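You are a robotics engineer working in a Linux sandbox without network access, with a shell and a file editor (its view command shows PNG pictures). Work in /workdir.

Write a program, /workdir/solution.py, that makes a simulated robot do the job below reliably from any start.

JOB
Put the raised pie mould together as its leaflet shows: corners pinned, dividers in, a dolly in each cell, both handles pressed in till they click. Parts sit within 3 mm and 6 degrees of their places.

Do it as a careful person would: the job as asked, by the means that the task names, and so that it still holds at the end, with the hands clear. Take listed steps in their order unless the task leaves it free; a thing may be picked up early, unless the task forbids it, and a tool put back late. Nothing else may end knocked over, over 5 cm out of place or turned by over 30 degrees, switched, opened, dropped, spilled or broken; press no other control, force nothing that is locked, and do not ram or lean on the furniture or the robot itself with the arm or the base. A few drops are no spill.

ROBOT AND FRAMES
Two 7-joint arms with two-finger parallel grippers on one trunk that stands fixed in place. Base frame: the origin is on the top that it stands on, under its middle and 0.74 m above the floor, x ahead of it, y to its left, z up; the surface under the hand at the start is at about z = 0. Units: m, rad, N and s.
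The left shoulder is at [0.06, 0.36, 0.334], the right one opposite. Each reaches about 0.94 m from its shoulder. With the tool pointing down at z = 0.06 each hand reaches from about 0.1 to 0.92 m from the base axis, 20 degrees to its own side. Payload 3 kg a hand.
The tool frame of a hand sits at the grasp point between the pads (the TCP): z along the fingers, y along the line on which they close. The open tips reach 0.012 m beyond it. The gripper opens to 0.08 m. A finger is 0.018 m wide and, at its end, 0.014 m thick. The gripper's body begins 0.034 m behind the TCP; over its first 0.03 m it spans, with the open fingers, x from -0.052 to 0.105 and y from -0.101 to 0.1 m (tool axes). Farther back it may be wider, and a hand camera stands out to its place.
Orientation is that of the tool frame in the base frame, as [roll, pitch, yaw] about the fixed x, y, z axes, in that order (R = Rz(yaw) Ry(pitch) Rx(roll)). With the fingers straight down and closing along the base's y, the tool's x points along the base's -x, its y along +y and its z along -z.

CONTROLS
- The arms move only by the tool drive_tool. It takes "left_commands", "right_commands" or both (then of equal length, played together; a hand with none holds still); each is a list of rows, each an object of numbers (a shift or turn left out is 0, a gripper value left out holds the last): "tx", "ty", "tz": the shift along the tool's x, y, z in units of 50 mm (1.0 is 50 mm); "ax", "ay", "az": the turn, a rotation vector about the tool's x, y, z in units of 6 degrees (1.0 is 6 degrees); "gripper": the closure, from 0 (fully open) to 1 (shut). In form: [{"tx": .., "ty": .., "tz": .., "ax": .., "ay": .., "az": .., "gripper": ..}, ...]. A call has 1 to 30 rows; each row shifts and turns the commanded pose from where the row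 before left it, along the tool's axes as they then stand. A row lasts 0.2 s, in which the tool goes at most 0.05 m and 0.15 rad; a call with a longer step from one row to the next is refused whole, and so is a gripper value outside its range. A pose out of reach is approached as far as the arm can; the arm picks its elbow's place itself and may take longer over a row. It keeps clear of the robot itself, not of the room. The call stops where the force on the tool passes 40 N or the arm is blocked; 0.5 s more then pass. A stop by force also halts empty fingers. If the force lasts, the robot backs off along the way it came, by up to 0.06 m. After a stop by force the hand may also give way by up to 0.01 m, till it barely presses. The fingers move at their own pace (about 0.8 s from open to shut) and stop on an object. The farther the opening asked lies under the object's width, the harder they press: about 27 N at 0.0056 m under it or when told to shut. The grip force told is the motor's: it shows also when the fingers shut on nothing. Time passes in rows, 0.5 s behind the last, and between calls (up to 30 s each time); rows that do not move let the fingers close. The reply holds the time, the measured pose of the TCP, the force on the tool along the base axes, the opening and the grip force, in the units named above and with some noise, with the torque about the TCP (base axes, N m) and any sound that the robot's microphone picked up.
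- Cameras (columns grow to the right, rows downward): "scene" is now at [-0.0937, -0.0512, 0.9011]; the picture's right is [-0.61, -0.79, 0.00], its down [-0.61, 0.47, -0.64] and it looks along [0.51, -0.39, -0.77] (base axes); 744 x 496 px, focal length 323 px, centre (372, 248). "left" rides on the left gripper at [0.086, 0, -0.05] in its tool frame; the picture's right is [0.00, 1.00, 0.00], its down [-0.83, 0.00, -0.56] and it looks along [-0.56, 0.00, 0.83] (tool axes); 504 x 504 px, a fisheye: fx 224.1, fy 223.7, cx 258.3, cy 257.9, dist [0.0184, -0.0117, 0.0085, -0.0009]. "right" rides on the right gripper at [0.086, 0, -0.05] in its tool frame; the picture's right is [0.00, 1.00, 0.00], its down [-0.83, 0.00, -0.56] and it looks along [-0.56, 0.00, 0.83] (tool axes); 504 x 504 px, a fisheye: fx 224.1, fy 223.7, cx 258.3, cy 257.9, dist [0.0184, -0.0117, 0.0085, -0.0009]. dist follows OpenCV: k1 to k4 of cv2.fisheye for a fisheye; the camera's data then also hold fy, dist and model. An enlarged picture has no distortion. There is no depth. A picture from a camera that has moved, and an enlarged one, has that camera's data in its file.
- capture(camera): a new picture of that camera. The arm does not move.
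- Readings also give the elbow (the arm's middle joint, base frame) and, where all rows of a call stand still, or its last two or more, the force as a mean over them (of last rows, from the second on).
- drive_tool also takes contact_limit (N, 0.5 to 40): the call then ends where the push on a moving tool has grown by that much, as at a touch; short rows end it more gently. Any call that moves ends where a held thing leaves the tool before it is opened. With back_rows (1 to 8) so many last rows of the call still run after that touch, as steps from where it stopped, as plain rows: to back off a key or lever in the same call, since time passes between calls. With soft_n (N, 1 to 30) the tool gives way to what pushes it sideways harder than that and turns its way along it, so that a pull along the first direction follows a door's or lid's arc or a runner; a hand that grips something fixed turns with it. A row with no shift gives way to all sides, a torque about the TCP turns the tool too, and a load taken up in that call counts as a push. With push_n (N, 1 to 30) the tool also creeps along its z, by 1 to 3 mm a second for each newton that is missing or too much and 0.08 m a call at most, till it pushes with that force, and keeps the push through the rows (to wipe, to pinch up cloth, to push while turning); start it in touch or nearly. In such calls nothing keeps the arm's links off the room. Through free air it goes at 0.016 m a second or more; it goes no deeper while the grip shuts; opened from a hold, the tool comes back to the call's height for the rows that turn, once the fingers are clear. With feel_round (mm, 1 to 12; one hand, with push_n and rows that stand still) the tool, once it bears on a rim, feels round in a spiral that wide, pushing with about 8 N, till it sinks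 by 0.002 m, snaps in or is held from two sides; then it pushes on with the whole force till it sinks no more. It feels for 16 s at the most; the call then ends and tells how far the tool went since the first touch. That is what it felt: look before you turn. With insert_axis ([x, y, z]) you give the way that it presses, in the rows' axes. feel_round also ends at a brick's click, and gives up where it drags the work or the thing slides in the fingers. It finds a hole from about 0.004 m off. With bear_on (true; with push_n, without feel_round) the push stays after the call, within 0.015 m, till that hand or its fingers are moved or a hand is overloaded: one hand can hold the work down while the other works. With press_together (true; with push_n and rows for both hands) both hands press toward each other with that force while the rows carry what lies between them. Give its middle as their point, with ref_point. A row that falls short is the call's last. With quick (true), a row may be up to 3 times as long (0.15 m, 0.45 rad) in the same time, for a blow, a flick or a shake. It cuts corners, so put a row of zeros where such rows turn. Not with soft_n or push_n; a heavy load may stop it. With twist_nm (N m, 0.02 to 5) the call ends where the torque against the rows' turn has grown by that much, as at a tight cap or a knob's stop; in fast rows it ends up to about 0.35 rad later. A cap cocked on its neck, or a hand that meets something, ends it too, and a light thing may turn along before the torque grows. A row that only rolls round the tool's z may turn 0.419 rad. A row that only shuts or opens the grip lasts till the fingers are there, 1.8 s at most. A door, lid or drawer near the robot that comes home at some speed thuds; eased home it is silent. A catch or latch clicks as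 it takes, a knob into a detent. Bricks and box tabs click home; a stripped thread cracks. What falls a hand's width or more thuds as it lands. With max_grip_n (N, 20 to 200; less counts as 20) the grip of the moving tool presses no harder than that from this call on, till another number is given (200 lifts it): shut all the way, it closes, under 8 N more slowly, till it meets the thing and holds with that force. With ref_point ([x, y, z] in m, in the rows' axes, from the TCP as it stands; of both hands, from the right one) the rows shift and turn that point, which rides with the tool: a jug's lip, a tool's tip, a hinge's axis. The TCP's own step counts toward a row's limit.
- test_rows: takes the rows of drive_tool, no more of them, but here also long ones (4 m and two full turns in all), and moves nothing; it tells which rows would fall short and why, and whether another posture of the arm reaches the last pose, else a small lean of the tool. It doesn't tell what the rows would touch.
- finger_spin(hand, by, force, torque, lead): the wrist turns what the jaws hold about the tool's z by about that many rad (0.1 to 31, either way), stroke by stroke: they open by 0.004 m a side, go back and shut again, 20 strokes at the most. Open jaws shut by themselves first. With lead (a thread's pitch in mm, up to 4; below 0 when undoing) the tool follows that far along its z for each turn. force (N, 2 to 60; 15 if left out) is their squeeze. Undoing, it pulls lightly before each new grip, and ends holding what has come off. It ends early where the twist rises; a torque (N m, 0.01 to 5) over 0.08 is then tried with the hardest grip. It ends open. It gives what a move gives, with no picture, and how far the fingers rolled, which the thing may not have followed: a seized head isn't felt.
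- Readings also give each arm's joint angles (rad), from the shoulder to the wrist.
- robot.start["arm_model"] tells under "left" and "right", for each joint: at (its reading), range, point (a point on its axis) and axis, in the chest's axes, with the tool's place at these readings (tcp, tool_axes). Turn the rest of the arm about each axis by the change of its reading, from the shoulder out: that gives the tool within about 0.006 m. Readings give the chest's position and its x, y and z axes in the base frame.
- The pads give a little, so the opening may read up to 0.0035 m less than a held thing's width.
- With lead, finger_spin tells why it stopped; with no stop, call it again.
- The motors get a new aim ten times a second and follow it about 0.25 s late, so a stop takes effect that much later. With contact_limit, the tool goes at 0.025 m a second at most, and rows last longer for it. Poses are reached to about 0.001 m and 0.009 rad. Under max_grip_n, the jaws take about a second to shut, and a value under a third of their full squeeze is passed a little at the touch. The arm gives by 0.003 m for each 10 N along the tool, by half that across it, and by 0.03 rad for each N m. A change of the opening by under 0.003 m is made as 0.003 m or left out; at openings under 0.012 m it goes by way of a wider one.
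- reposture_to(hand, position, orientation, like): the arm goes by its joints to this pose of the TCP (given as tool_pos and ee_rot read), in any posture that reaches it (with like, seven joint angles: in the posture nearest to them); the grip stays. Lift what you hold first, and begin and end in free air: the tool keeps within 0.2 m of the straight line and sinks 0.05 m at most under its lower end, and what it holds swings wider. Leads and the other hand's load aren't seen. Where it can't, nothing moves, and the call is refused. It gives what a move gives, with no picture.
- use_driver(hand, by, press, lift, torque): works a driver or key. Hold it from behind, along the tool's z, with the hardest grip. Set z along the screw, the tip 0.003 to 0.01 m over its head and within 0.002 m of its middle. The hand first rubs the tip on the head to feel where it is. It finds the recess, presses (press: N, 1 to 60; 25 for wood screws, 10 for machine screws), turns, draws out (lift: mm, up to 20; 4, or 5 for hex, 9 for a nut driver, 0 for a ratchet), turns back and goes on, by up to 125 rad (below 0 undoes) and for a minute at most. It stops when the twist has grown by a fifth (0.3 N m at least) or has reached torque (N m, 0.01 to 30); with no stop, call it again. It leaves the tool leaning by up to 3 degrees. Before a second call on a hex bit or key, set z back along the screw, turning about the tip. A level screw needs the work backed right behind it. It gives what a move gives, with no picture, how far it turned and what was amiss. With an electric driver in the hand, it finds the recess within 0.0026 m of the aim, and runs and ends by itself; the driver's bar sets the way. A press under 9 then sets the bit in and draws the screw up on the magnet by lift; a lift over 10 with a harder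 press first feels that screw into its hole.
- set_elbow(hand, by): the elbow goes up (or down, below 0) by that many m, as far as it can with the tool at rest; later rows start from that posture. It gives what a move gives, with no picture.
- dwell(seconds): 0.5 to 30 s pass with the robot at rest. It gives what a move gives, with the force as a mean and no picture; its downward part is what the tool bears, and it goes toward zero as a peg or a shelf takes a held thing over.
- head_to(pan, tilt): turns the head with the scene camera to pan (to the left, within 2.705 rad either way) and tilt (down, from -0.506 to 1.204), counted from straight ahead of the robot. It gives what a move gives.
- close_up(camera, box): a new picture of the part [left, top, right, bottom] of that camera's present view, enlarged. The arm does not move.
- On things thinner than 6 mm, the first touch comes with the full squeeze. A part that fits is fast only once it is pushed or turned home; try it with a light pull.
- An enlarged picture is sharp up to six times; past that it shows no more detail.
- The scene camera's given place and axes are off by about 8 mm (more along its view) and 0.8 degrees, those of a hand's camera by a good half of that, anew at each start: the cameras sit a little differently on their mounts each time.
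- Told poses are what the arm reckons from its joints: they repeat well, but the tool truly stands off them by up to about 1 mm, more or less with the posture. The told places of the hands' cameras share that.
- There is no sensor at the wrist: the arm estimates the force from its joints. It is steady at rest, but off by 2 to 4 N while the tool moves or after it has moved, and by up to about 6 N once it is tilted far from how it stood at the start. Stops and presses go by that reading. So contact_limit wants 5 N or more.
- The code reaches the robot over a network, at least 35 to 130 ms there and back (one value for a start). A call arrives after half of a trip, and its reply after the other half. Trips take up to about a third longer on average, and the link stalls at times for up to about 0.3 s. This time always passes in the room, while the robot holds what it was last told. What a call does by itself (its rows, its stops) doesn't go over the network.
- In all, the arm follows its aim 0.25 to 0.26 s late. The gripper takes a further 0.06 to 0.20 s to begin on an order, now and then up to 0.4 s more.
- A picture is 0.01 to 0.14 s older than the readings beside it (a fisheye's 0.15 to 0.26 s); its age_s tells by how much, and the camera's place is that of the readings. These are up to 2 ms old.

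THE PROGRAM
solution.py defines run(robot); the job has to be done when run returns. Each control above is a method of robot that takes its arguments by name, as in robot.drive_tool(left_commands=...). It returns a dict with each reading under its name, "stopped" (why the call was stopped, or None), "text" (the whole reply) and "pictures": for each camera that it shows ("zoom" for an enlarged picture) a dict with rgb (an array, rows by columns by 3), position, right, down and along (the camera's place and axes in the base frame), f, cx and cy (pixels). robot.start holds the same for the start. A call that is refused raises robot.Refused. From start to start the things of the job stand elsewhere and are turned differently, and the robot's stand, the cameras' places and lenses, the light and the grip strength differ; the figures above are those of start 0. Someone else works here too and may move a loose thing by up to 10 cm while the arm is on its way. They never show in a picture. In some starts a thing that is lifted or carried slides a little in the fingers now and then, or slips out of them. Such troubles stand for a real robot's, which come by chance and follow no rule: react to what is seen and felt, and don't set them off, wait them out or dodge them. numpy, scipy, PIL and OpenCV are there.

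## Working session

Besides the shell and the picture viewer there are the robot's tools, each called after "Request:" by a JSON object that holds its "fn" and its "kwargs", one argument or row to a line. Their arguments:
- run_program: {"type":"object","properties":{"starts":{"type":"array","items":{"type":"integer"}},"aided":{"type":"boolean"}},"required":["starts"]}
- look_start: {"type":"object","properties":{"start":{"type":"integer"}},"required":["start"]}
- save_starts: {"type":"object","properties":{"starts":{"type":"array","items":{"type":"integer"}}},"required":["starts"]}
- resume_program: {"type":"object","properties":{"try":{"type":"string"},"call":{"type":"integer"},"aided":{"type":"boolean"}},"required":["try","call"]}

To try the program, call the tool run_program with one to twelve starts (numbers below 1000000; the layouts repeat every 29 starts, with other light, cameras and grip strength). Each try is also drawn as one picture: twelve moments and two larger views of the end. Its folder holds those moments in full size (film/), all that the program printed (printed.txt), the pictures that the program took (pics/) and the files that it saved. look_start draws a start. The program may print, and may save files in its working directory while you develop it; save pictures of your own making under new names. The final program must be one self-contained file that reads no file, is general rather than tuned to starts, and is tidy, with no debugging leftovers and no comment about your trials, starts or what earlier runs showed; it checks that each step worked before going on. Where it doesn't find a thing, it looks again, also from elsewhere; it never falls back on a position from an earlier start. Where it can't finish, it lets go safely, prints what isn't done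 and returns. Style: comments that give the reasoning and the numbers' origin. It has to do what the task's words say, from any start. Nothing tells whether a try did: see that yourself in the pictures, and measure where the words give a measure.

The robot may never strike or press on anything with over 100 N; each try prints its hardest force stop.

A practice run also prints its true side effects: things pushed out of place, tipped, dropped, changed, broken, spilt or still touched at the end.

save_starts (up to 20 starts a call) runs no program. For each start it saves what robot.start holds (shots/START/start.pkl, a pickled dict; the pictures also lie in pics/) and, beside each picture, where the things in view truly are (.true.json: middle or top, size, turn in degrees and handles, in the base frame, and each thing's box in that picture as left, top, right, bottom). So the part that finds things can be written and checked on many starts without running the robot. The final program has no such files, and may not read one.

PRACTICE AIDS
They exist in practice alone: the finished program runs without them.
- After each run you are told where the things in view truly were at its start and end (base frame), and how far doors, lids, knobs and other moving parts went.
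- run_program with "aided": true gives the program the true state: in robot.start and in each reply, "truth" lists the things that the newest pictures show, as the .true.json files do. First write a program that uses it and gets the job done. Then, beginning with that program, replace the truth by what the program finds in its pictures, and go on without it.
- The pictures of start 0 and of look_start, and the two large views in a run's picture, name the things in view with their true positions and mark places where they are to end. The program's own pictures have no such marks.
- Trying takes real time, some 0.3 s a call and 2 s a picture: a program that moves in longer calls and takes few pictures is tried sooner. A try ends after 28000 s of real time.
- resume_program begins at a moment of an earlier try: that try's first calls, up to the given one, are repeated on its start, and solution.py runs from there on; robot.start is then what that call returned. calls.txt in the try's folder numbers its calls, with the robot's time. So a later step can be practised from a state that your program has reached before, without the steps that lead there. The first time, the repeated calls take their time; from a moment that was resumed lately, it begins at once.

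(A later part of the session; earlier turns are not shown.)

```bash
cd /workdir && cat src/i_job.py
```

```text
# ------------------------------------------------------------------------------- job

TOUCH = 8       # N; the force reading wanders by up to 4 N in a move
EMPTY = 0.0015  # fingers that shut further hold nothing: the thinnest part has 3 mm


class Job:
    def __init__(self, robot):
        self.arm, self.left = Arm(robot, "right"), Arm(robot, "left")
        self.arm.other, self.left.other = self.left, self.arm
        self.scene = scene = Scene()
        _state['scene'] = self.scene  #dev
        self.failures = 0  # of the present step
        self.troubles = Trouble, robot.Refused
        # What is still to be found on the table, each with the kit that stands in it.
        self.unseen = [(Thing("leaflet", LEAFLET), []) for _ in range(2)]
        self.unseen += [(scene.base, []), (scene.rack, IN_RACK), (Thing("tray", TRAY), []),
                        (scene.block, IN_BLOCK)]
        self.unseen += [(Thing(DOLLY.name, DOLLY.shape, kind=DOLLY), []) for _ in range(3)]

    @property
    def held(self):
        return self.scene.load(self.arm)

    @property
    def bar(self):
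        """Support below which a thing counts as moved; less once a new search has confirmed it."""
        return max(SURE - 0.06 * self.failures, 0.3)

    # ---- getting about

    def room(self, arm):
        load = self.scene.load(arm)
        return Room(self.scene, arm, arm.gap, load, load and (load.shape, load.local))

    def travel(self, q, arm=None):
        arm = arm or self.arm
        arm.over, room = None, self.room(arm)
        for _ in range(3):
            way = Route(room, arm.q, q).find()
            if not way:
                break
            exact = all(map(arm.go, way))
            there = np.allclose(arm.aim, arm.chain(q)[8])
            if exact or there and np.isfinite(strain(room, arm.q[None])[0]):
                arm.over = arm.aim
                return self.feel_grip()
        arm.shunned.append(q)
        raise Trouble("the arm does not get into the posture that was planned")

    def visit(self, poses):
        """Go to the handiest of some poses of the tool; False if the arm reaches none."""
        room = self.room(self.arm)
        q = np.vstack([np.zeros((0, 7))] + [self.arm.postures(T) for T in poses])
        if len(q):
            cost = strain(room, q) + 0.2 * norm(q - self.arm.q) + abs(q[:, 2])
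            cost[room.for_hand(self.arm.chain(q)[:, 8]) < 0.02] = np.inf
            # A picture is not worth a winding way, or the wide swing that flips the shoulder.
            cost[(abs(q[:, 0]) > 2) | (abs(q[:, 2]) > 1.3)] = np.inf
            if np.isfinite(cost.min()) and Route(room, self.arm.q, q[cost.argmin()]).find(300):
                self.travel(q[cost.argmin()])
                return True
        return False

    def approach(self, T):
        """Go down to T: quickly above the tallest things, then feeling the way."""
        arm = self.arm
        quick = backed(T, max(0.108 - self.room(arm).hand.lowest(T[None])[0], 0.004))
        free = quick[2, 3] > arm.aim[2, 3] - 0.015 or arm.line(quick)
        if not (free and arm.line(T, contact_limit=TOUCH)):
            raise Trouble("the hand met something on its way down")
        if apart(arm.tool, T) > 0.004:
            arm.shunned.append(arm.q)
            raise Trouble("the arm fell short")

    def lower(self, T, point, close):
        """Go down to T so that a point of the tool ends close to its line; False at a touch.

        The joints' friction leaves a miss that hardly changes while the way stays the same.
        So the hand steps aside first, and always arrives from above.
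        """
        arm, aim = self.arm, T
        for _ in range(4):
            lag = (apply(arm.aim, point) - apply(arm.tool, point))[:2]
            aim = flat(*0.6 * (lag - (aim - T)[:2, 3])) @ aim
            above = backed(aim, max(apart(arm.aim, aim), 0.006))
            if not arm.line(above, aim, contact_limit=TOUCH):
                return False
            miss = apply(T, point) - apply(arm.tool, point)
            note('      miss', (miss * 1000).round(1), 'lag', (lag * 1000).round(1), (turn_of(inv(T) @ arm.tool) * 1000).round(), arm.force)
            if norm(miss) > 0.005:
                arm.shunned.append(arm.q)
                raise Trouble("the arm fell short")
            if norm(miss[:2]) < close:
                break
        return True

    def rise(self):
        """Go back up to the height from which the hand came."""
        arm = self.arm
        if arm.over is not None and arm.over[2, 3] > arm.aim[2, 3] + 0.002:
            steep = (backed(arm.aim, 1) - arm.aim)[2, 3]
            if not arm.line(backed(arm.aim, (arm.over - arm.aim)[2, 3] / steep)):
                self.feel_grip()
                raise Trouble("the hand was stopped on its way up")

    # ---- looking

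    def overview(self, again):
        """Whole pictures from above the table; the second time from other sides."""
        views = []
        for y in (-0.42, -0.18, 0.08) if not again else (0.0, -0.3, -0.46, -0.7):
            views += self.picture_from_above(y, again)
        return views

    def picture_from_above(self, y, again=False):
        # 0.34 m up the hand is above the leaflets, and the camera sees the table's whole depth.
        poses = [flat(0.42, y, 0.34) @ hand_down(PI, 0.3)]
        if again:
            poses = [flat(x, y, 0.28) @ hand_down(yaw, 0.4)
                     for x in (0.3, 0.38) for yaw in (-PI / 2, 0, PI / 2)]
        ready = self.visit(poses) and (self.arm.calibrated or self.arm.calibrate())
        return [self.arm.look()] if ready else []

    def survey(self):
        """Find whatever is not known yet, or no longer where it was."""
        scene, views = self.scene, []
        for again in (False, True):
            views += self.overview(again)
            if not views:
                continue
            if scene.side is UNSEEN:
                scene.side = TopView(views).table_side() or UNSEEN
            if scene.side is not UNSEEN and scene.side < -0.73 and not again:
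                views += self.picture_from_above(-0.6)
            scene.first_views = scene.first_views or views[:]
            missing = self.find_all(TopView(views, self.held))
            if not missing and scene.side is not UNSEEN:
                return
        raise Trouble(f"the {missing or 'edge of the table'} is not to be seen")

    def find_all(self, top):
        """Bring the scene up to date from a top view; returns the name of what is missing."""
        scene = self.scene
        for thing in scene.present():
            if thing.astray and not thing.holder:
                scene.lose(thing)
            elif not thing.holder:
                fit = scene.measure_on_table(thing, top.nearest(thing.pose))
                if fit.support > SURE:
                    thing.put(on_table(fit.pose), None)
                elif thing.shape not in (LEAFLET, TRAY) and not scene.find(thing, top, True):
                    if not thing.kind:
                        return thing.name
                    scene.lose(thing)
        while self.unseen:
            thing, kit = self.unseen[0]
            group = [thing] + [Thing(kind.name, kind.shape, T, thing, kind) for kind, T in kit]
            scene.things += group
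            if not scene.find(thing, top, False):
                del scene.things[-len(group):]
                if thing.shape not in (LEAFLET, TRAY) or not scene.things:  # not the other kit's
                    return thing.name
            elif thing.shape is LEAFLET:  # its easel stands at the back wall
                scene.back = min(scene.back, thing.corners()[:, 0].max())
            elif thing.shape in (RACK, TRAY):
                scene.left = thing.corners()[:, 1].max() + 0.02
            del self.unseen[0]
        lost = itertools.chain((part for part in scene.things if part.lost), self.knocked_over(top))
        return next((part.name for part in lost if not self.seek(part, top)), None)

    def knocked_over(self, top):
        """Once something has fallen: yield the parts that no longer stand where they stood."""
        scene = self.scene
        holders = [scene.rack, scene.block] + [scene.base] * bool(scene.loose(PIN))  # then it is firm
        for part in scene.present() if any(thing.fell for thing in scene.things) else ():
            fit = functools.partial(scene.measure, part, spread=part.kind and part.kind.play)
            if part.holder in holders and fit(top.nearest(part.pose)).support < LIKELY:
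                views = self.look_round(part, part.pose)
                if views and fit(views).support < 0.3:
                    note('KNOCKED', part.name)
                    scene.lose(part)
                    yield part

    def look_round(self, part, T):
        """Close pictures of a part at T from three sides, each about 25 degrees off the vertical."""
        views, middle = [], apply(T, part.shape.middle())
        size = norm(np.ptp(part.shape.corners(), axis=0)) / 2 + 0.025
        self.arm.open_to(0.08)
        for side in np.arange(3) * 2 * PI / 3 + PI:
            for off in 0.1, 0.04:
                eye = flat(*middle[:2], 0.22 + middle[2], side) @ flat(off) @ flat(yaw=-side)
                poses = [eye @ hand_down(yaw, lean) @ pose(-self.arm.mount[:3, 3])
                         for yaw in np.arange(12) * PI / 6 for lean in (0.1, 0.4, 0.7)]
                if self.visit([P for P in poses
                               if unit(apply(inv(P @ self.arm.mount), middle))[2] > 0.92]):
                    views.append(self.arm.look(middle + size * SIDES))
                    break
        return views

    def seek(self, part, top):
        """Find a lost part, however it lies: look closely wherever it seems to be."""
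        scene = self.scene
        for guess in itertools.islice(suspects(scene, part, top), 5):
            views = self.look_round(part, guess)
            part.not_at.append(apply(guess, part.shape.middle()))
            if views:
                fit = Hunt(scene, part, views).close_in(guess)
                note('SEEK', part.name, apply(fit.pose, part.shape.middle()), fit.pose[2, :3], fit.support, fit.evidence)
                if fit.support > (LIKELY if len(views) > 1 else SURE):
                    part.put(fit.pose, None)
                    scene.settle(part, scene.right_way_round(part, views))
                    part.not_at.clear()
                    return True
        return False

    def prepare(self):
        """Park the left arm, find the kit and measure where the hand's camera sits."""
        left = self.left
        if abs(left.q - REST).max() > 0.3:  # draw it in before it swings
            self.travel(np.r_[left.q[0], -0.3, 0, 2.1, 0, 1.3, left.q[6]], left)
            self.travel(REST, left)
        self.survey()

    def locate(self, thing):
        """Measure anew, from above, where a thing is; returns the picture."""
        view = self.arm.look(thing.corners())
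        if thing.astray:
            fit = self.scene.measure_freely(thing, [view], [thing.pose], 1)
        else:
            thing.put(on_table(thing.pose), None)
            fit = self.scene.measure_on_table(thing, [view])
            if fit.support < self.bar:  # what stands in it has some play
                fit = self.scene.measure_on_table(thing, [view], alone=True)
        if fit.support < self.bar - 0.1 * thing.astray:
            raise Trouble(f"the {thing.name} is not where it was")
        thing.put(self.scene.rested(thing, fit.pose), thing.holder)
        return view

    def slipped(self):
        """The parts that a hand should hold, but on which its fingers have shut too far."""
        return [part for arm in (self.arm, self.left) for part in self.scene.riders(arm)
                if arm.gap < 0.5 * part.width]

    def feel_grip(self):
        for part in self.slipped():
            raise Trouble(f"the {part.name} has slipped out of the fingers")

    def see_hold(self, part):
        """Measure from scratch how a part sits in a hand: slid, swung or, if round, spun."""
        hand = part.holder
        view = hand.look(part.corners())
        guesses = [raised(part.pose, -z * MM) for z in (0, 7, 14)]
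        guesses += [hand.tool @ pose(turn=swing * Y) @ part.local for swing in (-0.3, -0.15, 0.15, 0.3)]
        spins = [flat(yaw=k * PI / 6) for k in ((0, -1, 1) if part.kind is DOLLY else [0])]
        same = self.scene.measure(part, [view], STEADY)
        fit = self.scene.measure_freely(part, [view], [T @ spin for T in guesses for spin in spins])
        note('HOLD', part.name, (inv(hand.tool) @ fit.pose - part.local)[:3] @ np.r_[part.shape.middle(), 1] * 1000, turn_of(inv(hand.tool) @ fit.pose @ inv(part.local)), '%.2f %d same %.2f %d' % (fit.support, fit.evidence, same.support, same.evidence))
        if fit.support > LIKELY and fit.evidence > 1.15 * same.evidence:  # clearly better
            part.put(fit.pose, hand)
            part.taken = part.local
        return view

    def see_grip(self, view):
        """Measure how the held part sits in the fingers: as before, slid or twisted.

        Seen edge-on or half hidden, a part fits the picture in many poses.  So the old pose
        is given up only where its edges are missing and another pose fits clearly better.
        """
        arm, part = self.arm, self.held
        self.feel_grip()
        part.put(arm.tool @ part.taken, arm)
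        pads = flat(*arm.tool[:3, 3], np.arctan2(-arm.tool[0, 1], arm.tool[1, 1]))
        fit = functools.partial(self.scene.measure, part, [view], pivot=pads)
        roll = 14 if part.kind is PIN else 5  # flat pads align all but a pin's short head
        best = fit((1.5, 0.6, 1.2, roll, 10, 6), starts=[np.eye(4)] * 4)
        slides = [flat(z=z * MM) for z in (13, 7, -6, -10, -13, -16, -20, -26)]
        others = fit((1.5, 0.6, 2.2, roll, 12, 6), starts=slides), fit(TWISTED, starts=[np.eye(4)] * 3)
        other = max(others, key=lambda f: f.support)
        if other.support > max(1.13 - best.doubt, SURE):
            best, part.taken = other, inv(arm.tool) @ other.pose
            note('   SLID', others.index(other))
        # From above the camera judges heights to 4 mm only; the slot it stood in tells better.
        part.put(raised(best.pose, (arm.tool @ part.taken - best.pose)[2, 3]), arm)

    # ---- moving a part

    def grasp(self, plan):
        """Shut the fingers on a part; returns where it stood, or None if the plan is stale."""
        arm, scene, part = self.arm, self.scene, plan.part
        slotted = bool(part.holder) and not part.astray
        arm.open_to(plan.width + TAKE_PLAY)
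        self.travel(plan.over_part)
        planned = part.pose
        above = self.locate(part.holder if slotted else part)
        if apart(planned, part.pose) > 0.01 or norm(turn_of(inv(planned) @ part.pose)) > 0.12:
            note('STALE')
            return None

        def grip():  # the pads set upright a part that leans in its slot
< truncated lines 301-439 >
...ef insert(self, plan):
        """Lower the held part into its place; True if it went all the way."""
        arm, scene, part, holder = self.arm, self.scene, plan.part, plan.holder

        def goal(above):
            return pose_of(holder) @ plan.place @ flat(z=above) @ inv(part.local)

        def height():
            self.feel_grip()
            return (part.pose - pose_of(holder) @ plan.place)[2, 3]

        def look_down(by):
            view = arm.look(np.vstack([part.corners(), part.corners() - [0, 0, by]]))
            self.see_grip(view)
            return view

        gates = part.kind.gates
        if holder is not scene.base:  # a slot in the wood, or the bare table
            gates = [holder.shape.bounds()[1][2] - plan.place[2, 3] if holder else 0.008]
        look_down(0.015)
        above = self.locate(holder) if holder else None
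        self.approach(goal(gates[0] + 0.009))
        view = look_down(height())
        if holder:  # by its own edges: what stands in it has half a millimetre of play
            holder.put(scene.measure(holder, [above, view], STEADY, alone=True).pose, None)
        short = early(part.kind, inv(part.local))

        def sink(force):
            # The hand aims too deep, so that it is the seat that stops it, and slowly at the end.
            levels = [short] if short else np.array([4, 2, 0, -2, -4, -8]) * MM
            steps = [raised(arm.aim, level - height()) for level in levels if level < height()]
            return not steps or arm.line(*steps, contact_limit=force)

        def stuck():
            """On a rim.  A part that only binds deep down is pressed home from the top."""
            note('   binds', height() * 1000, arm.force) if height() > short + 0.004 else 0
            return height() > min(gates[-1] / 2, 0.025)

        def jammed():
            """A divider that misses a groove rides down on the rib, and ends 7 to 12 mm short."""
            dividing = holder is scene.base and part.kind is DIVIDER
            return dividing and height() > 0.004 and self.failures < 2  # in the end it is pressed

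        if all(self.lower(goal(gate + 0.003), part.local[:3, 3], 0.0007) for gate in gates):
            sink(TOUCH)
        if holder and stuck():  # a chamfer that meets the rim has to nudge the loose base first
            sink(TOUCH + 4)
        for _ in range(2):      # a pin has two knuckles to find
            if holder and stuck() and arm.feel_in(12):
                sink(TOUCH)
            else:
                break
        clear = raised(arm.aim, 0.015)
        for aside in 3, -3, 1.5, -1.5:  # mm; against a rib the soft arm makes a third of that
            if jammed() and not stuck():
                arm.line(clear, pose(aside * MM * part.pose[:3, 1]) @ clear, step=0.005)
                sink(TOUCH)
                note('   ASIDE', aside, height() * 1000, arm.force)
        note('   seat', (inv(pose_of(holder) @ plan.place) @ part.pose)[:3, 3] * 1000, arm.force)
        seated = not (stuck() or jammed()) and height() > short - 0.005
        arm.line(arm.tool)
        return seated

    def press(self, done):
        """Push down by 2 mm (7 N) at a time till done() holds; a catch takes up to 25 N."""
        arm = self.arm
        for _ in range(14):
            if done() or arm.force[2] > 30 or not arm.line(raised(arm.aim, -0.002)):
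                break
            note('   press', arm.tool[2, 3], arm.force, arm.clicked)
        arm.line(arm.tool)

    def let_go(self, top, width):
        """Open the fingers and draw their tips a centimetre above the given height."""
        arm = self.arm
        arm.open_to(width + PUT_PLAY)
        if not arm.line(backed(arm.aim, top + 0.012 - fingertip(arm.aim)[2]), step=0.008):
            raise Trouble("the fingers caught on something")

    def put(self, plan):
        arm, scene, part = self.arm, self.scene, plan.part
        in_base = plan.holder is scene.base
        arm.clicked = part.clicked = False
        for _ in range(2):
            self.travel(plan.over_place)
            if self.insert(plan) or arm.clicked:
                break
            if not arm.line(raised(arm.aim, 0.015), step=0.003, contact_limit=20):
                self.feel_grip()
                break  # it sticks: the rest is done from the top
            self.rise()
        else:
            raise Trouble(f"the {part.name} does not go into its place")
        short, top = early(part.kind, inv(part.local)), part.corners()[:, 2].max()
        pushed = (part.pose - pose_of(plan.holder) @ plan.place)[:2, 3]
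        if in_base and part.kind is HANDLE:
            self.press(lambda: arm.clicked)
        part.put(pose_of(plan.holder) @ plan.place, plan.holder)
        self.let_go(top, plan.width)
        if in_base:
            if norm(pushed) > 0.002:
                self.locate(scene.base)
            part.home = self.caught(part) and not short and self.sits(part, [arm.look(part.corners())])
            if not part.home:
                self.press_on_top(part)
        self.rise()

    def caught(self, part):
        """False for a handle whose catch has not been heard; it may click as the fingers open."""
        part.clicked, self.arm.clicked = part.clicked or self.arm.clicked, False
        return part.clicked or part.kind is not HANDLE

    def sits(self, part, views):
        """Whether the camera sees a part within the task's 3 mm and 6 degrees of its place."""
        fit = self.scene.measure(part, views, part.kind.play)
        return fit.support > LIKELY and norm(fit.x[:3]) < 0.003 and norm(fit.x[3:]) < np.radians(6)

    def press_on_top(self, part):
        """Press a part home with the shut fingertips, and feel that it stands at its height."""
        arm = self.arm
        arm.open_to(0)
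        if arm.gap > EMPTY:
            raise Trouble("there is something between the fingers")
        top = apply(part.pose, part.shape.bounds()[1] * [0, 0, 1])
        T = pose(top - fingertip(arm.aim)) @ arm.aim
        heights = (arm.aim - T)[2, 3], *np.arange(3, -6, -2) * MM  # short rows for a gentle touch
        arm.line(*[raised(T, height) for height in heights], contact_limit=TOUCH)
        stiff = part.kind is not HANDLE and (arm.tool - T)[2, 3] > 0.0015
        if stiff:
            self.press(lambda: (arm.tool - T)[2, 3] < 0.0005)
        elif not self.caught(part):
            self.press(lambda: arm.clicked)
        note('   patted', (arm.tool - T)[2, 3], arm.force)
        down = abs((arm.tool - T)[2, 3]) < 0.003
        if down and stiff and part.kind is DIVIDER:  # under load it may jump out of its grooves
            self.rise()
            down = self.sits(part, self.look_round(part, part.pose) or [arm.look()])
        if not down:
            self.scene.lose(part)
            raise Trouble(f"the {part.name} does not sit in its place")
        if not self.caught(part):
            raise Trouble("the handle did not click")
        part.home = True

    def press_again(self, part):
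        """Go back to a part that stands in its place but is not known to be home."""
        self.arm.open_to(0)
        self.travel(plan_press(self.scene, self.arm, part))
        self.locate(self.scene.base)
        self.press_on_top(part)
        self.rise()

    def tow(self, plan):
        """Drag the base by a part that stands in it."""
        arm, base = self.arm, self.scene.base
        if self.grasp(plan) is None:
            raise Trouble("the base has been moved")
        start, end = on_table(base.pose), inv(base.pose) @ plan.place
        held = inv(start) @ arm.aim
        path = tow_path(start, np.r_[end[:2, 3], 0, yaw_of(end)])
        free = arm.line(*[T @ held for T in path], contact_limit=20)
        note('   towed', arm.force, arm.gap, arm.tool[:3, 3] - arm.aim[:3, 3])
        arm.line(arm.tool)
        base.put(on_table(arm.tool @ inv(held)), None)
        self.let_go(plan.part.corners()[:, 2].max(), plan.width)
        self.rise()
        self.locate(base)
        if not free:
            raise Trouble("the base did not slide freely")

    # ---- the whole

    def get_clear(self):
        """Take the hand up after a step that went wrong."""
        arm = self.arm
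        arm.line(arm.aim)
        if not self.held:
            arm.open_to(arm.gap + PUT_PLAY)
        for part in self.scene.things:
            if part.lost or part in self.slipped() and part.holder.gap < EMPTY:
                self.scene.lose(part)
        for part in self.slipped():  # it has twisted round, and must not fall from up high
            part.width, part.astray = float(part.holder.gap), True
            self.rise()
            self.lay_down(part)
        self.rise()
        if self.scene.things:
            self.travel(REST, self.left)

    def persist(self, step):
        """Do a step; after trouble look again and repeat it."""
        trouble = None
        for self.failures in range(9):
            try:
                if trouble:
                    print(f"Looking again, because {trouble}.")
                    note('TROUBLE', trouble)
                    self.get_clear()
                    self.survey()
                return step()
            except self.troubles as error:
                trouble = error
        raise trouble

    def make_room(self):
        """Drag the base to where the rest is easier to reach; False if it is best left alone."""
        parts = {part.kind: part for part in self.scene.riders(self.scene.base) if part.home}
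        for part in parts.get(LONG, parts.get(SHORT)), parts.get(HANDLE):
            plan = part and plan_tow(self.scene, self.arm, part)
            if plan:
                self.tow(plan)
                return True
        return False

    def work_on(self, kind):
        """Do the next thing that the parts of a kind need."""
        arm, scene = self.arm, self.scene
        for part in scene.riders(scene.base):
            if not part.home:
                self.press_again(part)
        in_vain = self.failures in (3, 6)  # time to change how a fallen part lies
        for part in scene.riders(self.left) + scene.riders(arm):
            if part.astray and in_vain:
                self.lay_down(part)
                return self.survey()
            if part.astray:
                return self.pass_over(part)
            self.see_hold(part)
        parts = sorted(scene.loose(kind), key=lambda part: -part.pose[1, 3])  # by the wall last
        parts = scene.riders(arm) or parts
        fallen = [part for part in parts if part.astray]
        plan = not in_vain and self.plan_rescue(fallen[0]) if fallen else plan_move(scene, arm, parts)
        if plan:
            note('PICK', plan.cost, plan.width, plan.grip[:3, 3], plan.grip[:3, 2]) if plan.pinch else note('MOVE', kind.name, plan.holder and plan.holder.name, plan.place[:2, 3], 'cost %.1f lean %.2f' % (plan.cost, np.arcsin(plan.grip[2, 0])), plan.over_part.round(1), plan.over_place.round(1), 't', _state['time'])
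            if not self.held:
                self.take(plan)
            if self.held and not plan.pinch:
                self.put(plan)
                if plan.part.fell:  # picking it up may have disturbed its neighbours
                    self.survey()
        elif fallen:
            self.nudge(fallen[0])
        elif self.held:  # with a free hand the base can be dragged, or another grip be taken
            plan = plan_aside(scene, arm, self.held)
            self.put(plan) if plan else self.pass_over(self.held)
        elif parts and not self.make_room():
            if parts[0].holder or self.failures < 2:
                raise Trouble(f"the hand has no way to move a {kind.name}")
            parts[0].astray = True  # hemmed in on the table: get it out as if it had fallen

    def plan_rescue(self, part):
        """What to take when a part has fallen; None if that part had better be pushed first."""
        arm, scene = self.arm, self.scene
        plan = tilt_of(part.pose) < 0.5 and plan_move(scene, arm, [part]) or plan_pick(scene, arm, part)
        # Above a cost of 7 a pinch is both shallow and askew: it is tried once pushes did no good.
        if plan and (not plan.pinch or plan.cost < 7 + 2 * part.nudges):
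            return plan
        # Its fellows may be in the way; they go first, unless it lies in theirs.
        base, plan = Boxes.of([(BASE, scene.base.pose)]), None
        if base.to_points(apply(part.pose, part.shape.points) * (X + Y)).min() > 0.02:
            plan = plan_move(scene, arm, [other for other in scene.loose(part.kind) if not other.astray])
        for dolly in scene.loose(DOLLY):  # one that hems it in is set aside
            if not (plan or dolly.astray) and apart(dolly.pose, part.pose) < 0.18:
                later, twin = scene.imagine()
                later.lose(twin[dolly])
                if outlook(later, arm, twin[part]) < 4:
                    plan = plan_aside(scene, arm, dolly, part.pose)
        return plan

    def undone(self):
        """The parts that are not home yet, in the leaflet's order."""
        return [part for kind in ORDER for part in self.scene.things
                if part.kind is kind and not part.home]

    def assemble(self):
        self.persist(self.prepare)
        towing = [SHORT, LONG, HANDLE]  # the first of each pair gives the hand a grip on the base
        for _ in range(70):  # fifteen parts, a few of them moved twice, and ample to spare
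            if not self.undone():
                return
            kind = self.undone()[0].kind
            if kind in towing and [part.astray for part in self.scene.loose(kind)] == [False] and not self.held:
                towing.remove(kind)
                self.persist(self.make_room)
            self.persist(functools.partial(self.work_on, kind))
        raise Trouble("the work does not get on")

    def withdraw(self):
        """Set down what the hand still holds, and take the hand well above the work."""
        with contextlib.suppress(*self.troubles):
            self.get_clear()
            plan = self.held and not self.held.astray and plan_aside(self.scene, self.arm, self.held)
            if plan:
                self.put(plan)
        with contextlib.suppress(*self.troubles):
            for part in self.scene.riders(self.arm) + self.scene.riders(self.left):
                self.lay_down(part)
        with contextlib.suppress(*self.troubles):
            self.picture_from_above(-0.3)


def run(robot):
    job = Job(robot)
    try:
        job.assemble()
        print("The mould is together: every part is in its place and both handles have clicked.")
    except job.troubles as trouble:
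        left = collections.Counter(part.name for part in job.undone())
        names = ", ".join(f"{count} x {name}" for name, count in left.items())
        print(f"Not finished, because {trouble}. Not in place: {names or 'all parts'}.")
        note('GAVE UP', trouble)
    job.withdraw()
```

```bash
cd /workdir && sed -n 298,442p src/i_job.py
```

```text
            return None

        def grip():  # the pads set upright a part that leans in its slot
            return (part.pose if part.astray else upright(part.pose, plan.grip[2, 3])) @ plan.grip

        self.approach(backed(grip(), 0.028))
        view = arm.look(part.corners())
        fit = (scene.measure(part, [view], part.kind.play) if slotted else
               scene.measure_freely(part, [above, view], [part.pose], 1) if part.astray else
               scene.measure_on_table(part, [above, view]))
        if fit.support < self.bar - 0.15:  # this close, the hand's shadow takes some edges
            part.lost = self.failures > 0  # one poor look is not enough for that
            raise Trouble(f"the {part.name} is not under the fingers")
        slot = part.local
        stood = scene.rested(part, fit.pose)
        part.put(stood, part.holder)
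        T, part.local = grip(), slot if slotted else part.local
        low = plan.pinch and scene.near_ground(fingertip(T))
        if not self.lower(backed(T, 0.004 * low), np.zeros(3), 0.0012):
            raise Trouble(f"the fingers met something at the {part.name}")
        if low:  # a flat part is 3 or 4 mm high: the tips have to touch what it lies on
            arm.line(backed(arm.aim, -0.011), step=0.002, contact_limit=6)
            arm.line(arm.tool)
            note('   pinch', (arm.tool - T)[:3, 3] * 1000, arm.force)
        part.lost = True  # till the fingers have felt it
        self.shut(arm, plan)
        part.lost = False
        return stood

    def shut(self, arm, plan):
        """The pads give by up to 3.5 mm; a part that is pinched askew turns and gets narrower."""
        arm.open_to(0)
        note('   gap', arm.gap, arm.force)
        least = max(plan.width - (0.025 if plan.pinch else 0.0035), EMPTY)
        if not least < arm.gap < plan.width + 0.003:
            raise Trouble(f"the fingers shut to {arm.gap / MM:.1f} mm on the {plan.part.name}")

    def take(self, plan):
        arm, part = self.arm, plan.part
        stood = self.grasp(plan)
        if stood is None:
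            return
        fallen, part.astray = part.astray, plan.pinch
        if plan.pinch:
            part.width = float(arm.gap)
            part.taken = squared(part.kind, inv(arm.tool) @ stood, part.width)
        else:  # the pads draw the part into their middle plane; within that it stays as it stood
            miss = inv(arm.tool) @ stood @ plan.grip
            part.taken = pose(miss[:3, 3] * [1, 0, 1], turn_of(miss) * [0, 1, 0]) @ inv(plan.grip)
            part.width = plan.width
        part.put(arm.tool @ part.taken, arm)
        out = way_out(self.room(arm), arm.aim) if fallen else [backed(arm.aim, 0.028)]  # of a 26 mm hole
        note('   out', [(P - arm.aim)[:3, 3] for P in out[:2]]) if fallen else 0
        if not arm.line(*out, contact_limit=25):
            raise Trouble(f"the {part.name} did not come out freely")
        self.rise()
        self.feel_grip()

    def nudge(self, part):
        """Push a fallen part, or what hems it in, with the shut fingers, and see where it ends."""
        arm = self.arm
        part.nudges += 1
        if part.nudges > 8:
            raise Trouble(f"the {part.name} lies where the hand has no grip on it")
        thing, over, start, end = plan_nudge(self.scene, arm, part)
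        note('NUDGE', thing.name, fingertip(start), (end - start)[:2, 3], start[:3, 2])
        arm.open_to(0)
        self.travel(over)
        self.locate(thing)
        self.approach(raised(start, 0.004))
        low = thing is part and self.scene.near_ground(fingertip(start))
        arm.line(raised(start, -0.008 * low), step=0.002, contact_limit=6)
        self.scene.lose(part)
        thing.nudges += thing is not part
        way = (end - start)[:3, 3]
        arm.line(pose(way) @ arm.tool, contact_limit=TOUCH + (2 if thing is part else 8))
        arm.line(pose(-0.004 * unit(way)) @ arm.aim)
        self.rise()
        self.survey()

    def lay_down(self, part):
        """Lay a part on the bare table, with whichever hand and grip holds it."""
        arm = part.holder
        over, T = plan_lay_down(self.scene, arm, part)
        note('LAY DOWN', part.name, T[:3, 3])
        self.travel(over, arm)
        arm.line(backed(T, -0.005), contact_limit=TOUCH)
        self.scene.lose(part)
        arm.open_to(part.width + PUT_PLAY)
        if not arm.line(arm.over, step=0.01):
            raise Trouble("the hand was stopped on its way up")
        self.travel(REST, self.left)

    def leave(self, arm, width):
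        """Open a hand that shares a part with the other one, and take it out of the way."""
        arm.open_to(width + TAKE_PLAY)
        if not (arm.line(drawn(arm.aim, 0.03), step=0.006) and arm.line(drawn(arm.aim, 0.07))):
            raise Trouble("the hands caught on each other")
        self.travel(REST, arm)

    def pass_over(self, part):
        """Pass a part from the hand that holds it to the other one."""
        scene, giver, taker = self.scene, part.holder, part.holder.other
        self.see_hold(part)
        q, plan = plan_pass(scene, giver, part)
        if not plan:
            if not self.failures:  # one look may have misjudged the grip
                raise Trouble(f"the hands have no way to pass the {part.name}")
            self.lay_down(part)
            return self.survey()
        note('PASS', taker.name, plan.cost, plan.width, plan.grip[:3, 3], plan.grip[:3, 2], plan.pinch)
        self.travel(REST, taker)
        sighted = taker.calibrated or taker.calibrate()
        taker.open_to(plan.width + TAKE_PLAY)
        self.travel(q, giver)
        self.travel(plan.over_part, taker)
        taker.over = giver.over = None
        planned = part.pose @ plan.grip
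        views = [self.see_hold(part)]
        T = part.pose @ plan.grip
        if apart(T, planned) > 0.005 or norm(turn_of(inv(planned) @ T)) > 0.1:
            note('STALE')
            return
        try:
            for by in 0.045, 0:  # the taker aims by its own camera, which shares its arm's error
                if sighted:
                    views.append(taker.look(part.corners()))
                    fit = scene.measure(part, views[1:], NEARLY, pivot=T, starts=[np.eye(4)] * 4)
                    note('   taker sees', (inv(T) @ fit.pose @ plan.grip)[:3, 3] * 1000, fit.support)
                    T = fit.pose @ plan.grip if fit.support > 0.3 else T
                if not taker.line(drawn(T, by + 0.035), drawn(T, by), contact_limit=TOUCH):
                    raise Trouble(f"the {taker.name} hand met the {part.name} too early")
            grip = inv(scene.right_way_round(part, views)) @ part.pose @ plan.grip
            self.shut(taker, plan)
        except Trouble:
            self.leave(taker, plan.width)
            raise
        width, part.width, part.astray, part.taken = part.width, plan.width, plan.pinch, inv(grip)
        part.put(taker.tool @ part.taken, taker)
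        self.leave(giver, width)

    def insert(self, plan):
        """Lower the held part into its place; True if it went all the way."""
        arm, scene, part, holder = self.arm, self.scene, plan.part, plan.holder
```

```bash
cd /workdir && cat src/g_plan.py; which py-spy
```

```text
# -------------------------------------------------------------------------- planning

ARM_ROOM = 0.014   # the balls stand for the arm to within about 6 mm
HAND_ROOM = 0.002  # straight above a measured part the hand keeps its line to 1 mm
LIFT = 0.13        # takes a part well over the tallest thing, a dolly in its cell (103 mm)

# Leans of the hand, best first.  A slight one shows the camera a part's lower end, a strong
# one reaches nearer to the arm's foot or keeps the hand off a wall.
LEANS = (0.2, 0.1, 0.0, 0.3, -0.1, 0.45, -0.2, 0.6, -0.35, 0.8, -0.5, 1.0, -0.7, 1.15, 1.3)


def strain(room, q):
    """How unwelcome postures are: near a joint's end or near anything; inf if too near."""
    free, joints = room.for_arm(room.arm.chain(q)), joint_room(q)
    cost = (np.maximum(0.06 - free, 0) / 0.03) ** 2 + (np.maximum(0.3 - joints, 0) / 0.2) ** 2
    for posture in room.arm.shunned:
        cost += 5 * (abs(q - posture).max(1) < 0.4)
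    return np.where((free > ARM_ROOM) & (joints > JOINT_ROOM), cost, np.inf)


def backed(T, by):
    """A tool pose drawn back: straight up, or as steeply as slanting pads allow."""
    closing = T[:3, 1]
    return pose(by * unit(Z - closing * closing[2] * (abs(closing[2]) > 0.15))) @ T


def drawn(T, by):
    """A tool pose drawn back along the fingers."""
    return T @ flat(z=-by)


def descents(room, T, least, back=backed):
    """Postures, at least `least` back from T, from which the tool goes straight to it."""
    found = [np.zeros((0, 8))]
    free = room.for_hand(np.array([back(T, z) for z in np.linspace(0, LIFT, 16)])).min()
    q = room.arm.postures(T) if free > HAND_ROOM else []
    cost = np.zeros(len(q))
    for z in np.linspace(0, LIFT, 5):
        if not len(q):
            break
        before, q = q, room.arm.follow(q, back(T, z))
        # Near a singular posture the elbow swings far, or flips, in a short move of the tool.
        swing = abs(q - before).max(1) / 0.4
        flip = 0.45 / np.hypot(np.sin(q[:, 1]), np.cos(q[:, 2]))
        cost = np.maximum(cost, strain(room, q) + swing ** 4 + flip ** 4)
        q, cost = q[cost < 9], cost[cost < 9]
        if z >= least:
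            found.append(np.c_[q, cost + 10 * (LIFT - z) + (0.002 / free) ** 2])
    found = np.vstack(found)
    return found[:, :7], found[:, 7]


@functools.cache
def grips(kind):
    """(cost, tool on the part, width between the pads) of every grip, the handiest first."""
    part, body = Boxes.of([(kind.shape, np.eye(4))]), Boxes.of(hand_shapes(0)[2:])
    found = []
    for (rank, lean), hold in itertools.product(enumerate(LEANS), kind.holds):
        corner = 10.3 * np.cos(lean) + 8.9 * abs(np.sin(lean))  # of a fingertip, below the TCP
        hand = (pose((hold.shift * MM, 0, 0), (hold.slant, 0, 0))
                @ in_mm(0, 0, corner - (4 if hold.slant else 0)) @ hand_down(0, lean))
        for yaw in np.arange(0, 360, 22.5 if hold.heading is None else 180) + (hold.heading or 0):
            grip = in_mm(0, 0, hold.floor, yaw) @ hand
            if part.to_boxes(body, grip[None])[0] > 0.004:
                cost = 0.15 * (rank + hold.floor - kind.holds[0].floor)
                cost += hold.cost + 0.1 * abs(hold.shift) + 3 * abs(hold.slant)
                found.append((cost, grip, hold.width * MM))
    return sorted(found, key=lambda row: row[0])


TAKE_PLAY, PUT_PLAY = 0.010, 0.007  # opening beyond the part's width


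def fingertip(T):
    """Middle of the lower edge of the shut fingertips."""
    return min(apply(T, np.array([(-9, 0, 11.5), (9, 0, 11.5)]) * MM), key=lambda P: P[2])


def early(kind, grip):
    """How far above its place a part is let go because the fingers are in its way."""
    return max(kind.sunk + 0.0015 - fingertip(grip)[2], 0)


class Way:
    """One end of a transfer: descents of the hand round a part, worked out once each."""

    def __init__(self, scene, arm, part, play, least):
        self.room = functools.cache(lambda width: Room(scene, arm, width + play, without=part))
        self.least, self.known = least, {}

    def __call__(self, T, width):
        key = width, *T.round(4).ravel()
            self.known[key] = descents(self.room(width), T, self.least)


def way_to_take(scene, arm, part):
    return Way(scene, arm, part, TAKE_PLAY, 0.05)


def way_to_put(scene, arm, part):
    return Way(scene, arm, part, PUT_PLAY, part.kind.gates[0] + 0.02)


# grip: the tool on the part.  place: the part on its new holder (None: the table).  over_part and
# over_place: postures straight above the two.  pinch: the grip is only fit to pass the part on.
Plan = collections.namedtuple("Plan", "cost part grip width over_part holder place over_place pinch",
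                              defaults=(None, None, None, False))


def plan_transfer(scene, arm, part, holder, places):
    """The best grip and postures to take a part to one of some places, or None."""
    kind, best = part.kind, None
    taking, putting = way_to_take(scene, arm, part), way_to_put(scene, arm, part)
    held = part.holder is arm
    places = [place @ turn for place in places for turn in kind.symmetries()]
    for extra, grip, width in [(0, inv(part.local), part.width)] if held else grips(kind):
        if best and best.cost < extra + 0.6:
            continue
        take, take_cost = (arm.q[None], np.zeros(1)) if held else taking(part.pose @ grip, width)
        above = early(kind, grip)
        for place in places if len(take) else ():
            put, put_cost = putting(raised(pose_of(holder) @ place @ grip, above), width)
            if len(put):
                travel = abs(take - arm.q).max(1)[:, None] + 2 * abs(take[:, None] - put).max(2)
                cost = take_cost[:, None] + 1.5 * put_cost + 0.15 * travel + extra
                i, j = np.unravel_index(cost.argmin(), cost.shape)
                if not best or cost[i, j] < best.cost:
                    best = Plan(cost[i, j], part, grip, width, take[i], holder, place, put[j])
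    return best


def plan_press(scene, arm, part):
    """A posture from which the shut fingertips go straight down onto a part's top."""
    room = Room(scene, arm, 0, without=part)
    top = apply(part.pose, part.shape.bounds()[1] * [0, 0, 1])
    for lean, yaw in itertools.product(LEANS, yaw_of(part.pose) + np.arange(8) * PI / 4):
        T = hand_down(yaw, lean)
        q, cost = descents(room, pose(top - fingertip(T)) @ T, 0.05)
        if len(q):
            return q[cost.argmin()]
    raise Trouble(f"the hand has no way to press on the {part.name}")


def floor_room(scene, thing, poses):
    """Free table round a thing if it stood at each of the poses."""
    ends = Shape()
    ends.block((-2000, 2000), (-2000, scene.side / MM), (0, 50))
    ends.block((-2000, 2000), (scene.left / MM, 2000), (0, 50))
    ends.block((-2000, 0), (-2000, 2000), (0, 50))
    ends.block((0, 132), (-425, -295), (0, 50))  # the arm's foot
    others = [(other.shape, other.pose) for other in scene.present()
              if other is not thing and not other.holder]
    body = Boxes.of([(thing.shape, np.eye(4))])
    return Boxes.of(others + [(ends, np.eye(4))]).to_boxes(body, np.array(poses))


def free_spots(scene, part, count):
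    """(holder, pose on it) where a part can be set down for a while."""
    spots = scene.seats(part)
    if part.kind in (DOLLY, HANDLE):  # these stand on the bare table, best well off the foot
        ring = [on_table(FOOT) @ flat(yaw=yaw) @ flat(reach) for reach in (0.35, 0.3, 0.4, 0.25)
                for yaw in sorted(np.arange(-1.5, 1.5, 0.15), key=abs)]
        spots += [(None, T) for T, free in zip(ring, floor_room(scene, part, ring)) if free > 0.03]
    return spots[:count]


def plan_relay(scene, arm, part, places):
    """A transfer to a free spot from which another grip takes the part on to its place."""
    for holder, T in free_spots(scene, part, 12):
        later, twin = scene.imagine()
        twin[part].put(pose_of(holder) @ T, None)
        if plan_transfer(later, arm, twin[part], later.base, places):
            plan = plan_transfer(scene, arm, part, holder, [T])
            if plan:
                return plan
    return None


def excess_strain(scene, arm, part, slots, place):
    """0 if a part goes from one of the slots to a place with ease, up to 30 if not at all."""
    taking, putting, least = way_to_take(scene, arm, part), way_to_put(scene, arm, part), 30
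    for extra, grip, width in grips(part.kind):
        if least <= max(extra - 3.5, 0):
            break
        cost = putting(place @ grip, width)[1].min(initial=99) + max(extra, 1.5) - 4
        if cost < least:
            direct = any(len(taking(slot @ grip, width)[1]) for slot in slots)
            least = min(least, cost + (0 if direct else 8 if part.kind is HANDLE else 20))
    return max(least, 0)


def hardship(scene, arm, T, enough=np.inf):
    """How hard the outer places still to be filled are to reach if the base stands at T."""
    later, total = scene.imagine()[0], 0
    later.base.put(T, None)
    for kind in ORDER:
        slots = [part.pose for part in later.loose(kind)]
        for part, place in zip(later.loose(kind), later.open_places(kind)):
            if kind in (SHORT, LONG, HANDLE) and total < enough:
                total += excess_strain(later, arm, part, slots, T @ place)
            part.put(T @ place, later.base)
    return total


def tow_path(start, change):
    return [start @ flat(*change * share) for share in np.linspace(0, 1, 7)[1:]]


def plan_tow(scene, arm, part):
    """A grip on a part in the base to drag the base by, if that makes the rest easier."""
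    base, best = scene.base, None
    steps = np.arange(-0.15, 0.151, 0.015)
    # A part at the base's end can only pull it lengthwise; a long wall is near its middle.
    sideways, turns = (steps, np.arange(-0.45, 0.46, 0.15)) if part.kind is LONG else ([0], [0])
    changes = np.array(list(itertools.product(steps, sideways, [0], turns)))
    ends = np.array([base.pose @ flat(*change) for change in changes])
    price = 4 + 40 * norm(changes[:, :2]) + 10 * abs(changes[:, 3])
    # A quick guess at the hardship, to pick the few moves that are worth working out.
    spots = (ends[:, None] @ np.array(HANDLE.places + LONG.places))[..., :2, 3]
    crowding = (np.maximum(0.225 - norm(spots - FOOT[:2, 3]), 0)
                + np.maximum(scene.side + 0.15 - spots[..., 1], 0)).sum(1)
    needed = min(floor_room(scene, base, [base.pose])[0], 0.008) - 0.001
    free = np.flatnonzero(floor_room(scene, base, ends) > needed)
    least = hardship(scene, arm, base.pose)
    for i in sorted(free, key=lambda i: price[i] + 300 * crowding[i])[:25]:
        path = tow_path(base.pose, changes[i])
        if price[i] < least and floor_room(scene, base, path).min() > needed:
            cost = price[i] + hardship(scene, arm, ends[i], least - price[i])
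            plan = cost < least and plan_drag(scene, arm, part, path)
            if plan:
                least, best = cost, plan
    note('tow', least, best and (inv(base.pose) @ best.place)[:2, 3], best and yaw_of(inv(base.pose) @ best.place))
    return best


def plan_drag(scene, arm, part, path):
    """The handiest grip on a part in the base with which the arm can follow the base's path."""
    taking, rows, best = way_to_take(scene, arm, part), grips(part.kind), None
    if part.kind is LONG and not scene.loose(PIN):  # the pinned mould is held across both walls
        rows = [(extra, flat(y=-0.032) @ grip, 0.068) for extra, grip, _ in rows]
    for extra, grip, width in rows:
        over, cost = taking(part.pose @ grip, width)
        room = Room(scene, arm, width + TAKE_PLAY, without=scene.base)
        tools = [T @ part.local @ grip for T in [scene.base.pose] + path]
        tools.append(backed(tools[-1], 0.05))
        if len(over) and room.for_hand(np.array(tools[1:])).min() > 0.007:
            q = over
            for T in tools:
                q = arm.follow(q, T)
                cost = np.maximum(cost, strain(room, q))
            cost = cost + extra + 0.3 * abs(over - arm.q).max(1)
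            if cost.min() < (best.cost if best else np.inf):
                best = Plan(cost.min(), part, grip, width, over[cost.argmin()], None, path[-1])
    return best


def plan_move(scene, arm, parts):
    """A transfer of one of some like parts: to its place, or else to a spot on the way."""
    places = scene.open_places(parts[0].kind) if parts else []
    plans = itertools.chain(
        (plan_transfer(scene, arm, part, scene.base, [T]) for T in places for part in parts),
        (plan_relay(scene, arm, part, places) for part in parts))
    return next(filter(None, plans), None)


class Route:
    """Finds postures between which the arm can go by its joints without touching anything."""

    # Room for the arm, room for the hand, height of the hand's or the load's lowest corner.
    NEEDS = np.array([0.025, 0.02, 0.125])

    def __init__(self, room, start, goal):
        self.room, self.ends = room, np.array([start, goal])
        self.at_ends = self.margins(self.ends) - [0.002, 0.001, 0.004]

    def margins(self, q):
        frames = self.room.arm.chain(q)
        return np.c_[self.room.for_arm(frames), self.room.for_hand(frames[:, 8]),
                     self.room.hand.lowest(frames[:, 8])]

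    def reach(self, a, b, ease):
        """Share of the line from a to b that is free; near a tight end less room has to do."""
        line = np.linspace(a, b, int(norm(b - a) / 0.04) + 3)
        away = np.maximum(cdist(line, self.ends) - 0.05, 0)[..., None] * [0.03, 0.03, 0.1]
        needs = np.minimum(self.NEEDS * (1 - 0.4 * ease), (self.at_ends + away * (1 - ease)).min(1))
        for first in range(0, len(line), 24):
            piece = slice(first, first + 24)
            free = (self.margins(line[piece]) > needs[piece]).all(1)
            if not free.all():
                return max(first + free.argmin() - 1, 0) / len(line)
        return 1

    def find(self, attempts=3000):
        """Grow a tree from each end towards random postures till they meet; None if they never do."""
        trees = [[[end]] for end in self.ends]
        for attempt in range(attempts):
            ease, side = min(attempt / 600, 0.85), attempt % 2
            aim = self.ends[1]
            if attempt:
                about = self.ends[0] + RNG.random() * (self.ends[1] - self.ends[0])
                scatter = RNG.normal(size=7) * RNG.uniform(0.1, min(0.3 + attempt / 60, 1.5))
                aim = np.clip(about + scatter, LOW + 0.12, HIGH - 0.12)
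            for tree in trees[side], trees[1 - side]:
                branch = tree[norm(np.array([b[-1] for b in tree]) - aim).argmin()]
                share = self.reach(branch[-1], aim, ease)
                if share == 0:
                    break
                aim = aim if share == 1 else branch[-1] + 0.8 * share * (aim - branch[-1])
                tree.append(branch + [aim])
            if share == 1:
                note('route', attempt)
                return self.shortened(trees[0][-1] + trees[1][-1][-2::-1], ease)
        return None

    def shortened(self, path, ease):
        """Leave out the postures that are not needed and pull the others in."""
        def free(*postures):
            return all(self.reach(a, b, ease) == 1 for a, b in zip(postures, postures[1:]))

        out, i = path[:1], 0
        while i < len(path) - 1:
            i = next(j for j in range(len(path) - 1, i, -1) if j == i + 1 or free(path[i], path[j]))
            out.append(path[i])
        for joints, i in itertools.product([1, *np.eye(7)] * 2, range(1, len(out) - 1)):
            nearer = out[i] + 0.5 * joints * ((out[i - 1] + out[i + 1]) / 2 - out[i])
            if free(out[i - 1], nearer, out[i + 1]):
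                out[i] = nearer
        return out[1:]which: no py-spy in (/usr/local/sbin:/usr/local/bin:/usr/sbin:/usr/bin:/sbin:/bin)
```

```bash
cd /workdir && ps -o pid,etime,time,cmd -p 7934; tail -3 /tmp/mc0.txt | cut -c1-200; ls -la /tmp/mc0.txt; ls runs/059_start215 | head; cat tools/ev.sh; tail -n 14 runs/059_start215/log.txt 2>/dev/null | cut -c1-200; cat exp/mc.py
```

```text
  PID     ELAPSED     TIME CMD
29  59s
30  R2 83s
31  R3 86s
-rw-r--r-- 1 agent agent 468 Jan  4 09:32 /tmp/mc0.txt
calls.txt
film
film.png
log.txt
moves.txt
pics
printed.txt
shots.pkl
shots1.pkl
solution.py
# ev.sh RUN from-pattern lines width
grep -vE "   fit|route|score|   hunt|miss|calibrate \[|      nudge|off posture|find |RIBS|taker sees|   out |refused" runs/$1*/log.txt | sed -n "/${2:-.}/,\$p" | sed -E 's/([0-9]\.[0-9]{3})[0-9]{4,}/\1/g; s/ +/ /g; s/(lean [-0-9.]*) .* t /\1 t /' | cut -c1-${4:-120} | head -${3:-30}
[113]    fit handle held [ 1.8  0.2 -1.7  1.2 18.3 -4.3] sup 0.72 0.75 n 212
[113]    fit handle held [ 2.   0.4 -1.9 -6.4 23.  -8.4] sup 0.72 0.75 n 213
[114]    fit base  [-1.6  0.7 -0.6  2.3  3.4  3.6] sup 0.47 0.47 n 1833
[115]    fit handle held [-0.   0.3 -0.1  1.8 -0.  -2.3] sup 0.66 0.92 n 69
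[115]    fit handle held [ 0.2  0.3 -0.3  1.4  1.3 -1.7] sup 0.52 0.80 n 69
[115]    fit handle held [-0.   0.2 -0.1  4.5 -1.  -0.7] sup 0.71 0.92 n 70
[115]    fit base alone [-0.4  0.   0.1 -0.   0.2 -0.3] sup -0.00 0.98 n 12
[115]       miss [-0.2 -0.1 -0.1] lag [0.6 0.1] [ 2. -2.  1.] [ 0.7 -0.6 -3. ]
[115]    seat [-0.095 -0.301  0.8  ] [-1.5 -1.2 -2.2]
[115] HEARD heard: snap 869.4
[115]    press 0.04 [ 0.6 -1.5  4.7] True
[116]    fit handle  [  0.2   0.2  -0.5  -0.1   0.1 -11.5] sup 0.91 0.93 n 108
[116] route 0
[116] cpu 307.767631812
__name__='x';exec(open('/workdir/exp/p4.py').read())
_state={"time":0}
def layout(seed):
    G=np.random.default_rng(seed);sc=true_scene(seed%29);D=[t for t in sc.things if t.kind is DOLLY];sc.left+=.02
    for d in D: d.lost=True
    for t,least in (sc.block,.29),(sc.base,.19),(sc.rack,.25):
        for _ in range(200):
            T=t.pose@flat(*G.normal(0,.025,2),0,G.normal(0,.12))
            if floor_room(sc,t,[T])[0]>.02 and apart(T,FOOT)>least: t.put(T,None);break
    for d in D:
        while 1:
            T=flat(G.uniform(.05,.6),G.uniform(sc.side,-.1),0,G.uniform(-PI,PI))
            if floor_room(sc,d,[T])[0]>.016 and apart(T,FOOT)>.14: d.put(T,None);d.lost=False;break
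    return sc
class Mock(Job):
    def __init__(s,sc):
        s.scene=sc;s.arm,s.left=Linkage('right'),Linkage('left');s.arm.other,s.left.other=s.left,s.arm;s.failures=0;s.troubles=Trouble,;s.o=''
        s.at(s.left,REST);s.at(s.arm,np.array([0,-.3,0,2.4,0,1.4,0]))
    def at(s,a,q): a.q=q;a.pose=a.tool=a.chain(q)[8]
    def prepare(s): pass
    def get_clear(s): s.o+=' !'
    def see_hold(s,p): pass
    def survey(s):
        s.at(s.arm,np.array([0,-.3,0,2.2,0,1.4,0]))
        for t in s.scene.things:
            if t.lost or t.astray and not t.holder: s.scene.settle(t,t.pose)
    def hold(s,a,plan):
        p=plan.part;s.at(a,plan.over_part);p.put(a.pose@inv(plan.grip),a);p.width=plan.width;p.astray=plan.pinch
    def take(s,plan): s.hold(s.arm,plan);s.o+=' pick%.0f'%plan.cost*plan.pinch
    def put(s,plan):
        p=plan.part;s.at(s.arm,plan.over_place);p.put(pose_of(plan.holder)@plan.place,plan.holder);p.home=plan.holder is s.scene.base
        s.o+=' %s%.0f'%(p.name[:2] if p.home else 'R',plan.cost) if plan.cost>9 or not p.home else ''
    def tow(s,plan): s.scene.base.put(plan.place,None);s.o+=' tow'
    def nudge(s,part):
        part.nudges+=1
        if part.nudges>4: raise Trouble('nudges')
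        thing,over,a,b=plan_nudge(s.scene,s.arm,part);way=(b-a)[:3,3];s.o+=' nudge-'+thing.name
        thing.put(list(itertools.islice(pushed(Room(s.scene,s.arm,0,without=thing),thing,a,.002*unit(way)),round(norm(way)/.002)+1))[-1][1],None);s.survey()
    def pass_over(s,part):
        g=part.holder;q,plan=plan_pass(s.scene,g,part);s.o+=' pass'
        if not plan: raise Trouble('no pass')
        s.hold(g.other,plan);s.at(g,REST)
    def lay_down(s,part): raise Trouble('lay down')
_p=print
def print(*a,**k):
    if not str(a[0]).startswith('Looking'): _p(*a,**k)
if len(sys.argv)>2:
  for seed in range(*map(int,sys.argv[1:])):
    sc=layout(seed);j=Mock(sc);t=time.time()
    try: j.assemble()
    except Trouble as e: p=j.undone()[0];j.o+=' FAIL %s %s side %.2f base %s %.0f'%(e,p.pose[:2,3],sc.side,sc.base.pose[:2,3],np.degrees(yaw_of(sc.base.pose)))
    print(seed,j.o,'%.0fs'%(time.time()-t),flush=True)
```

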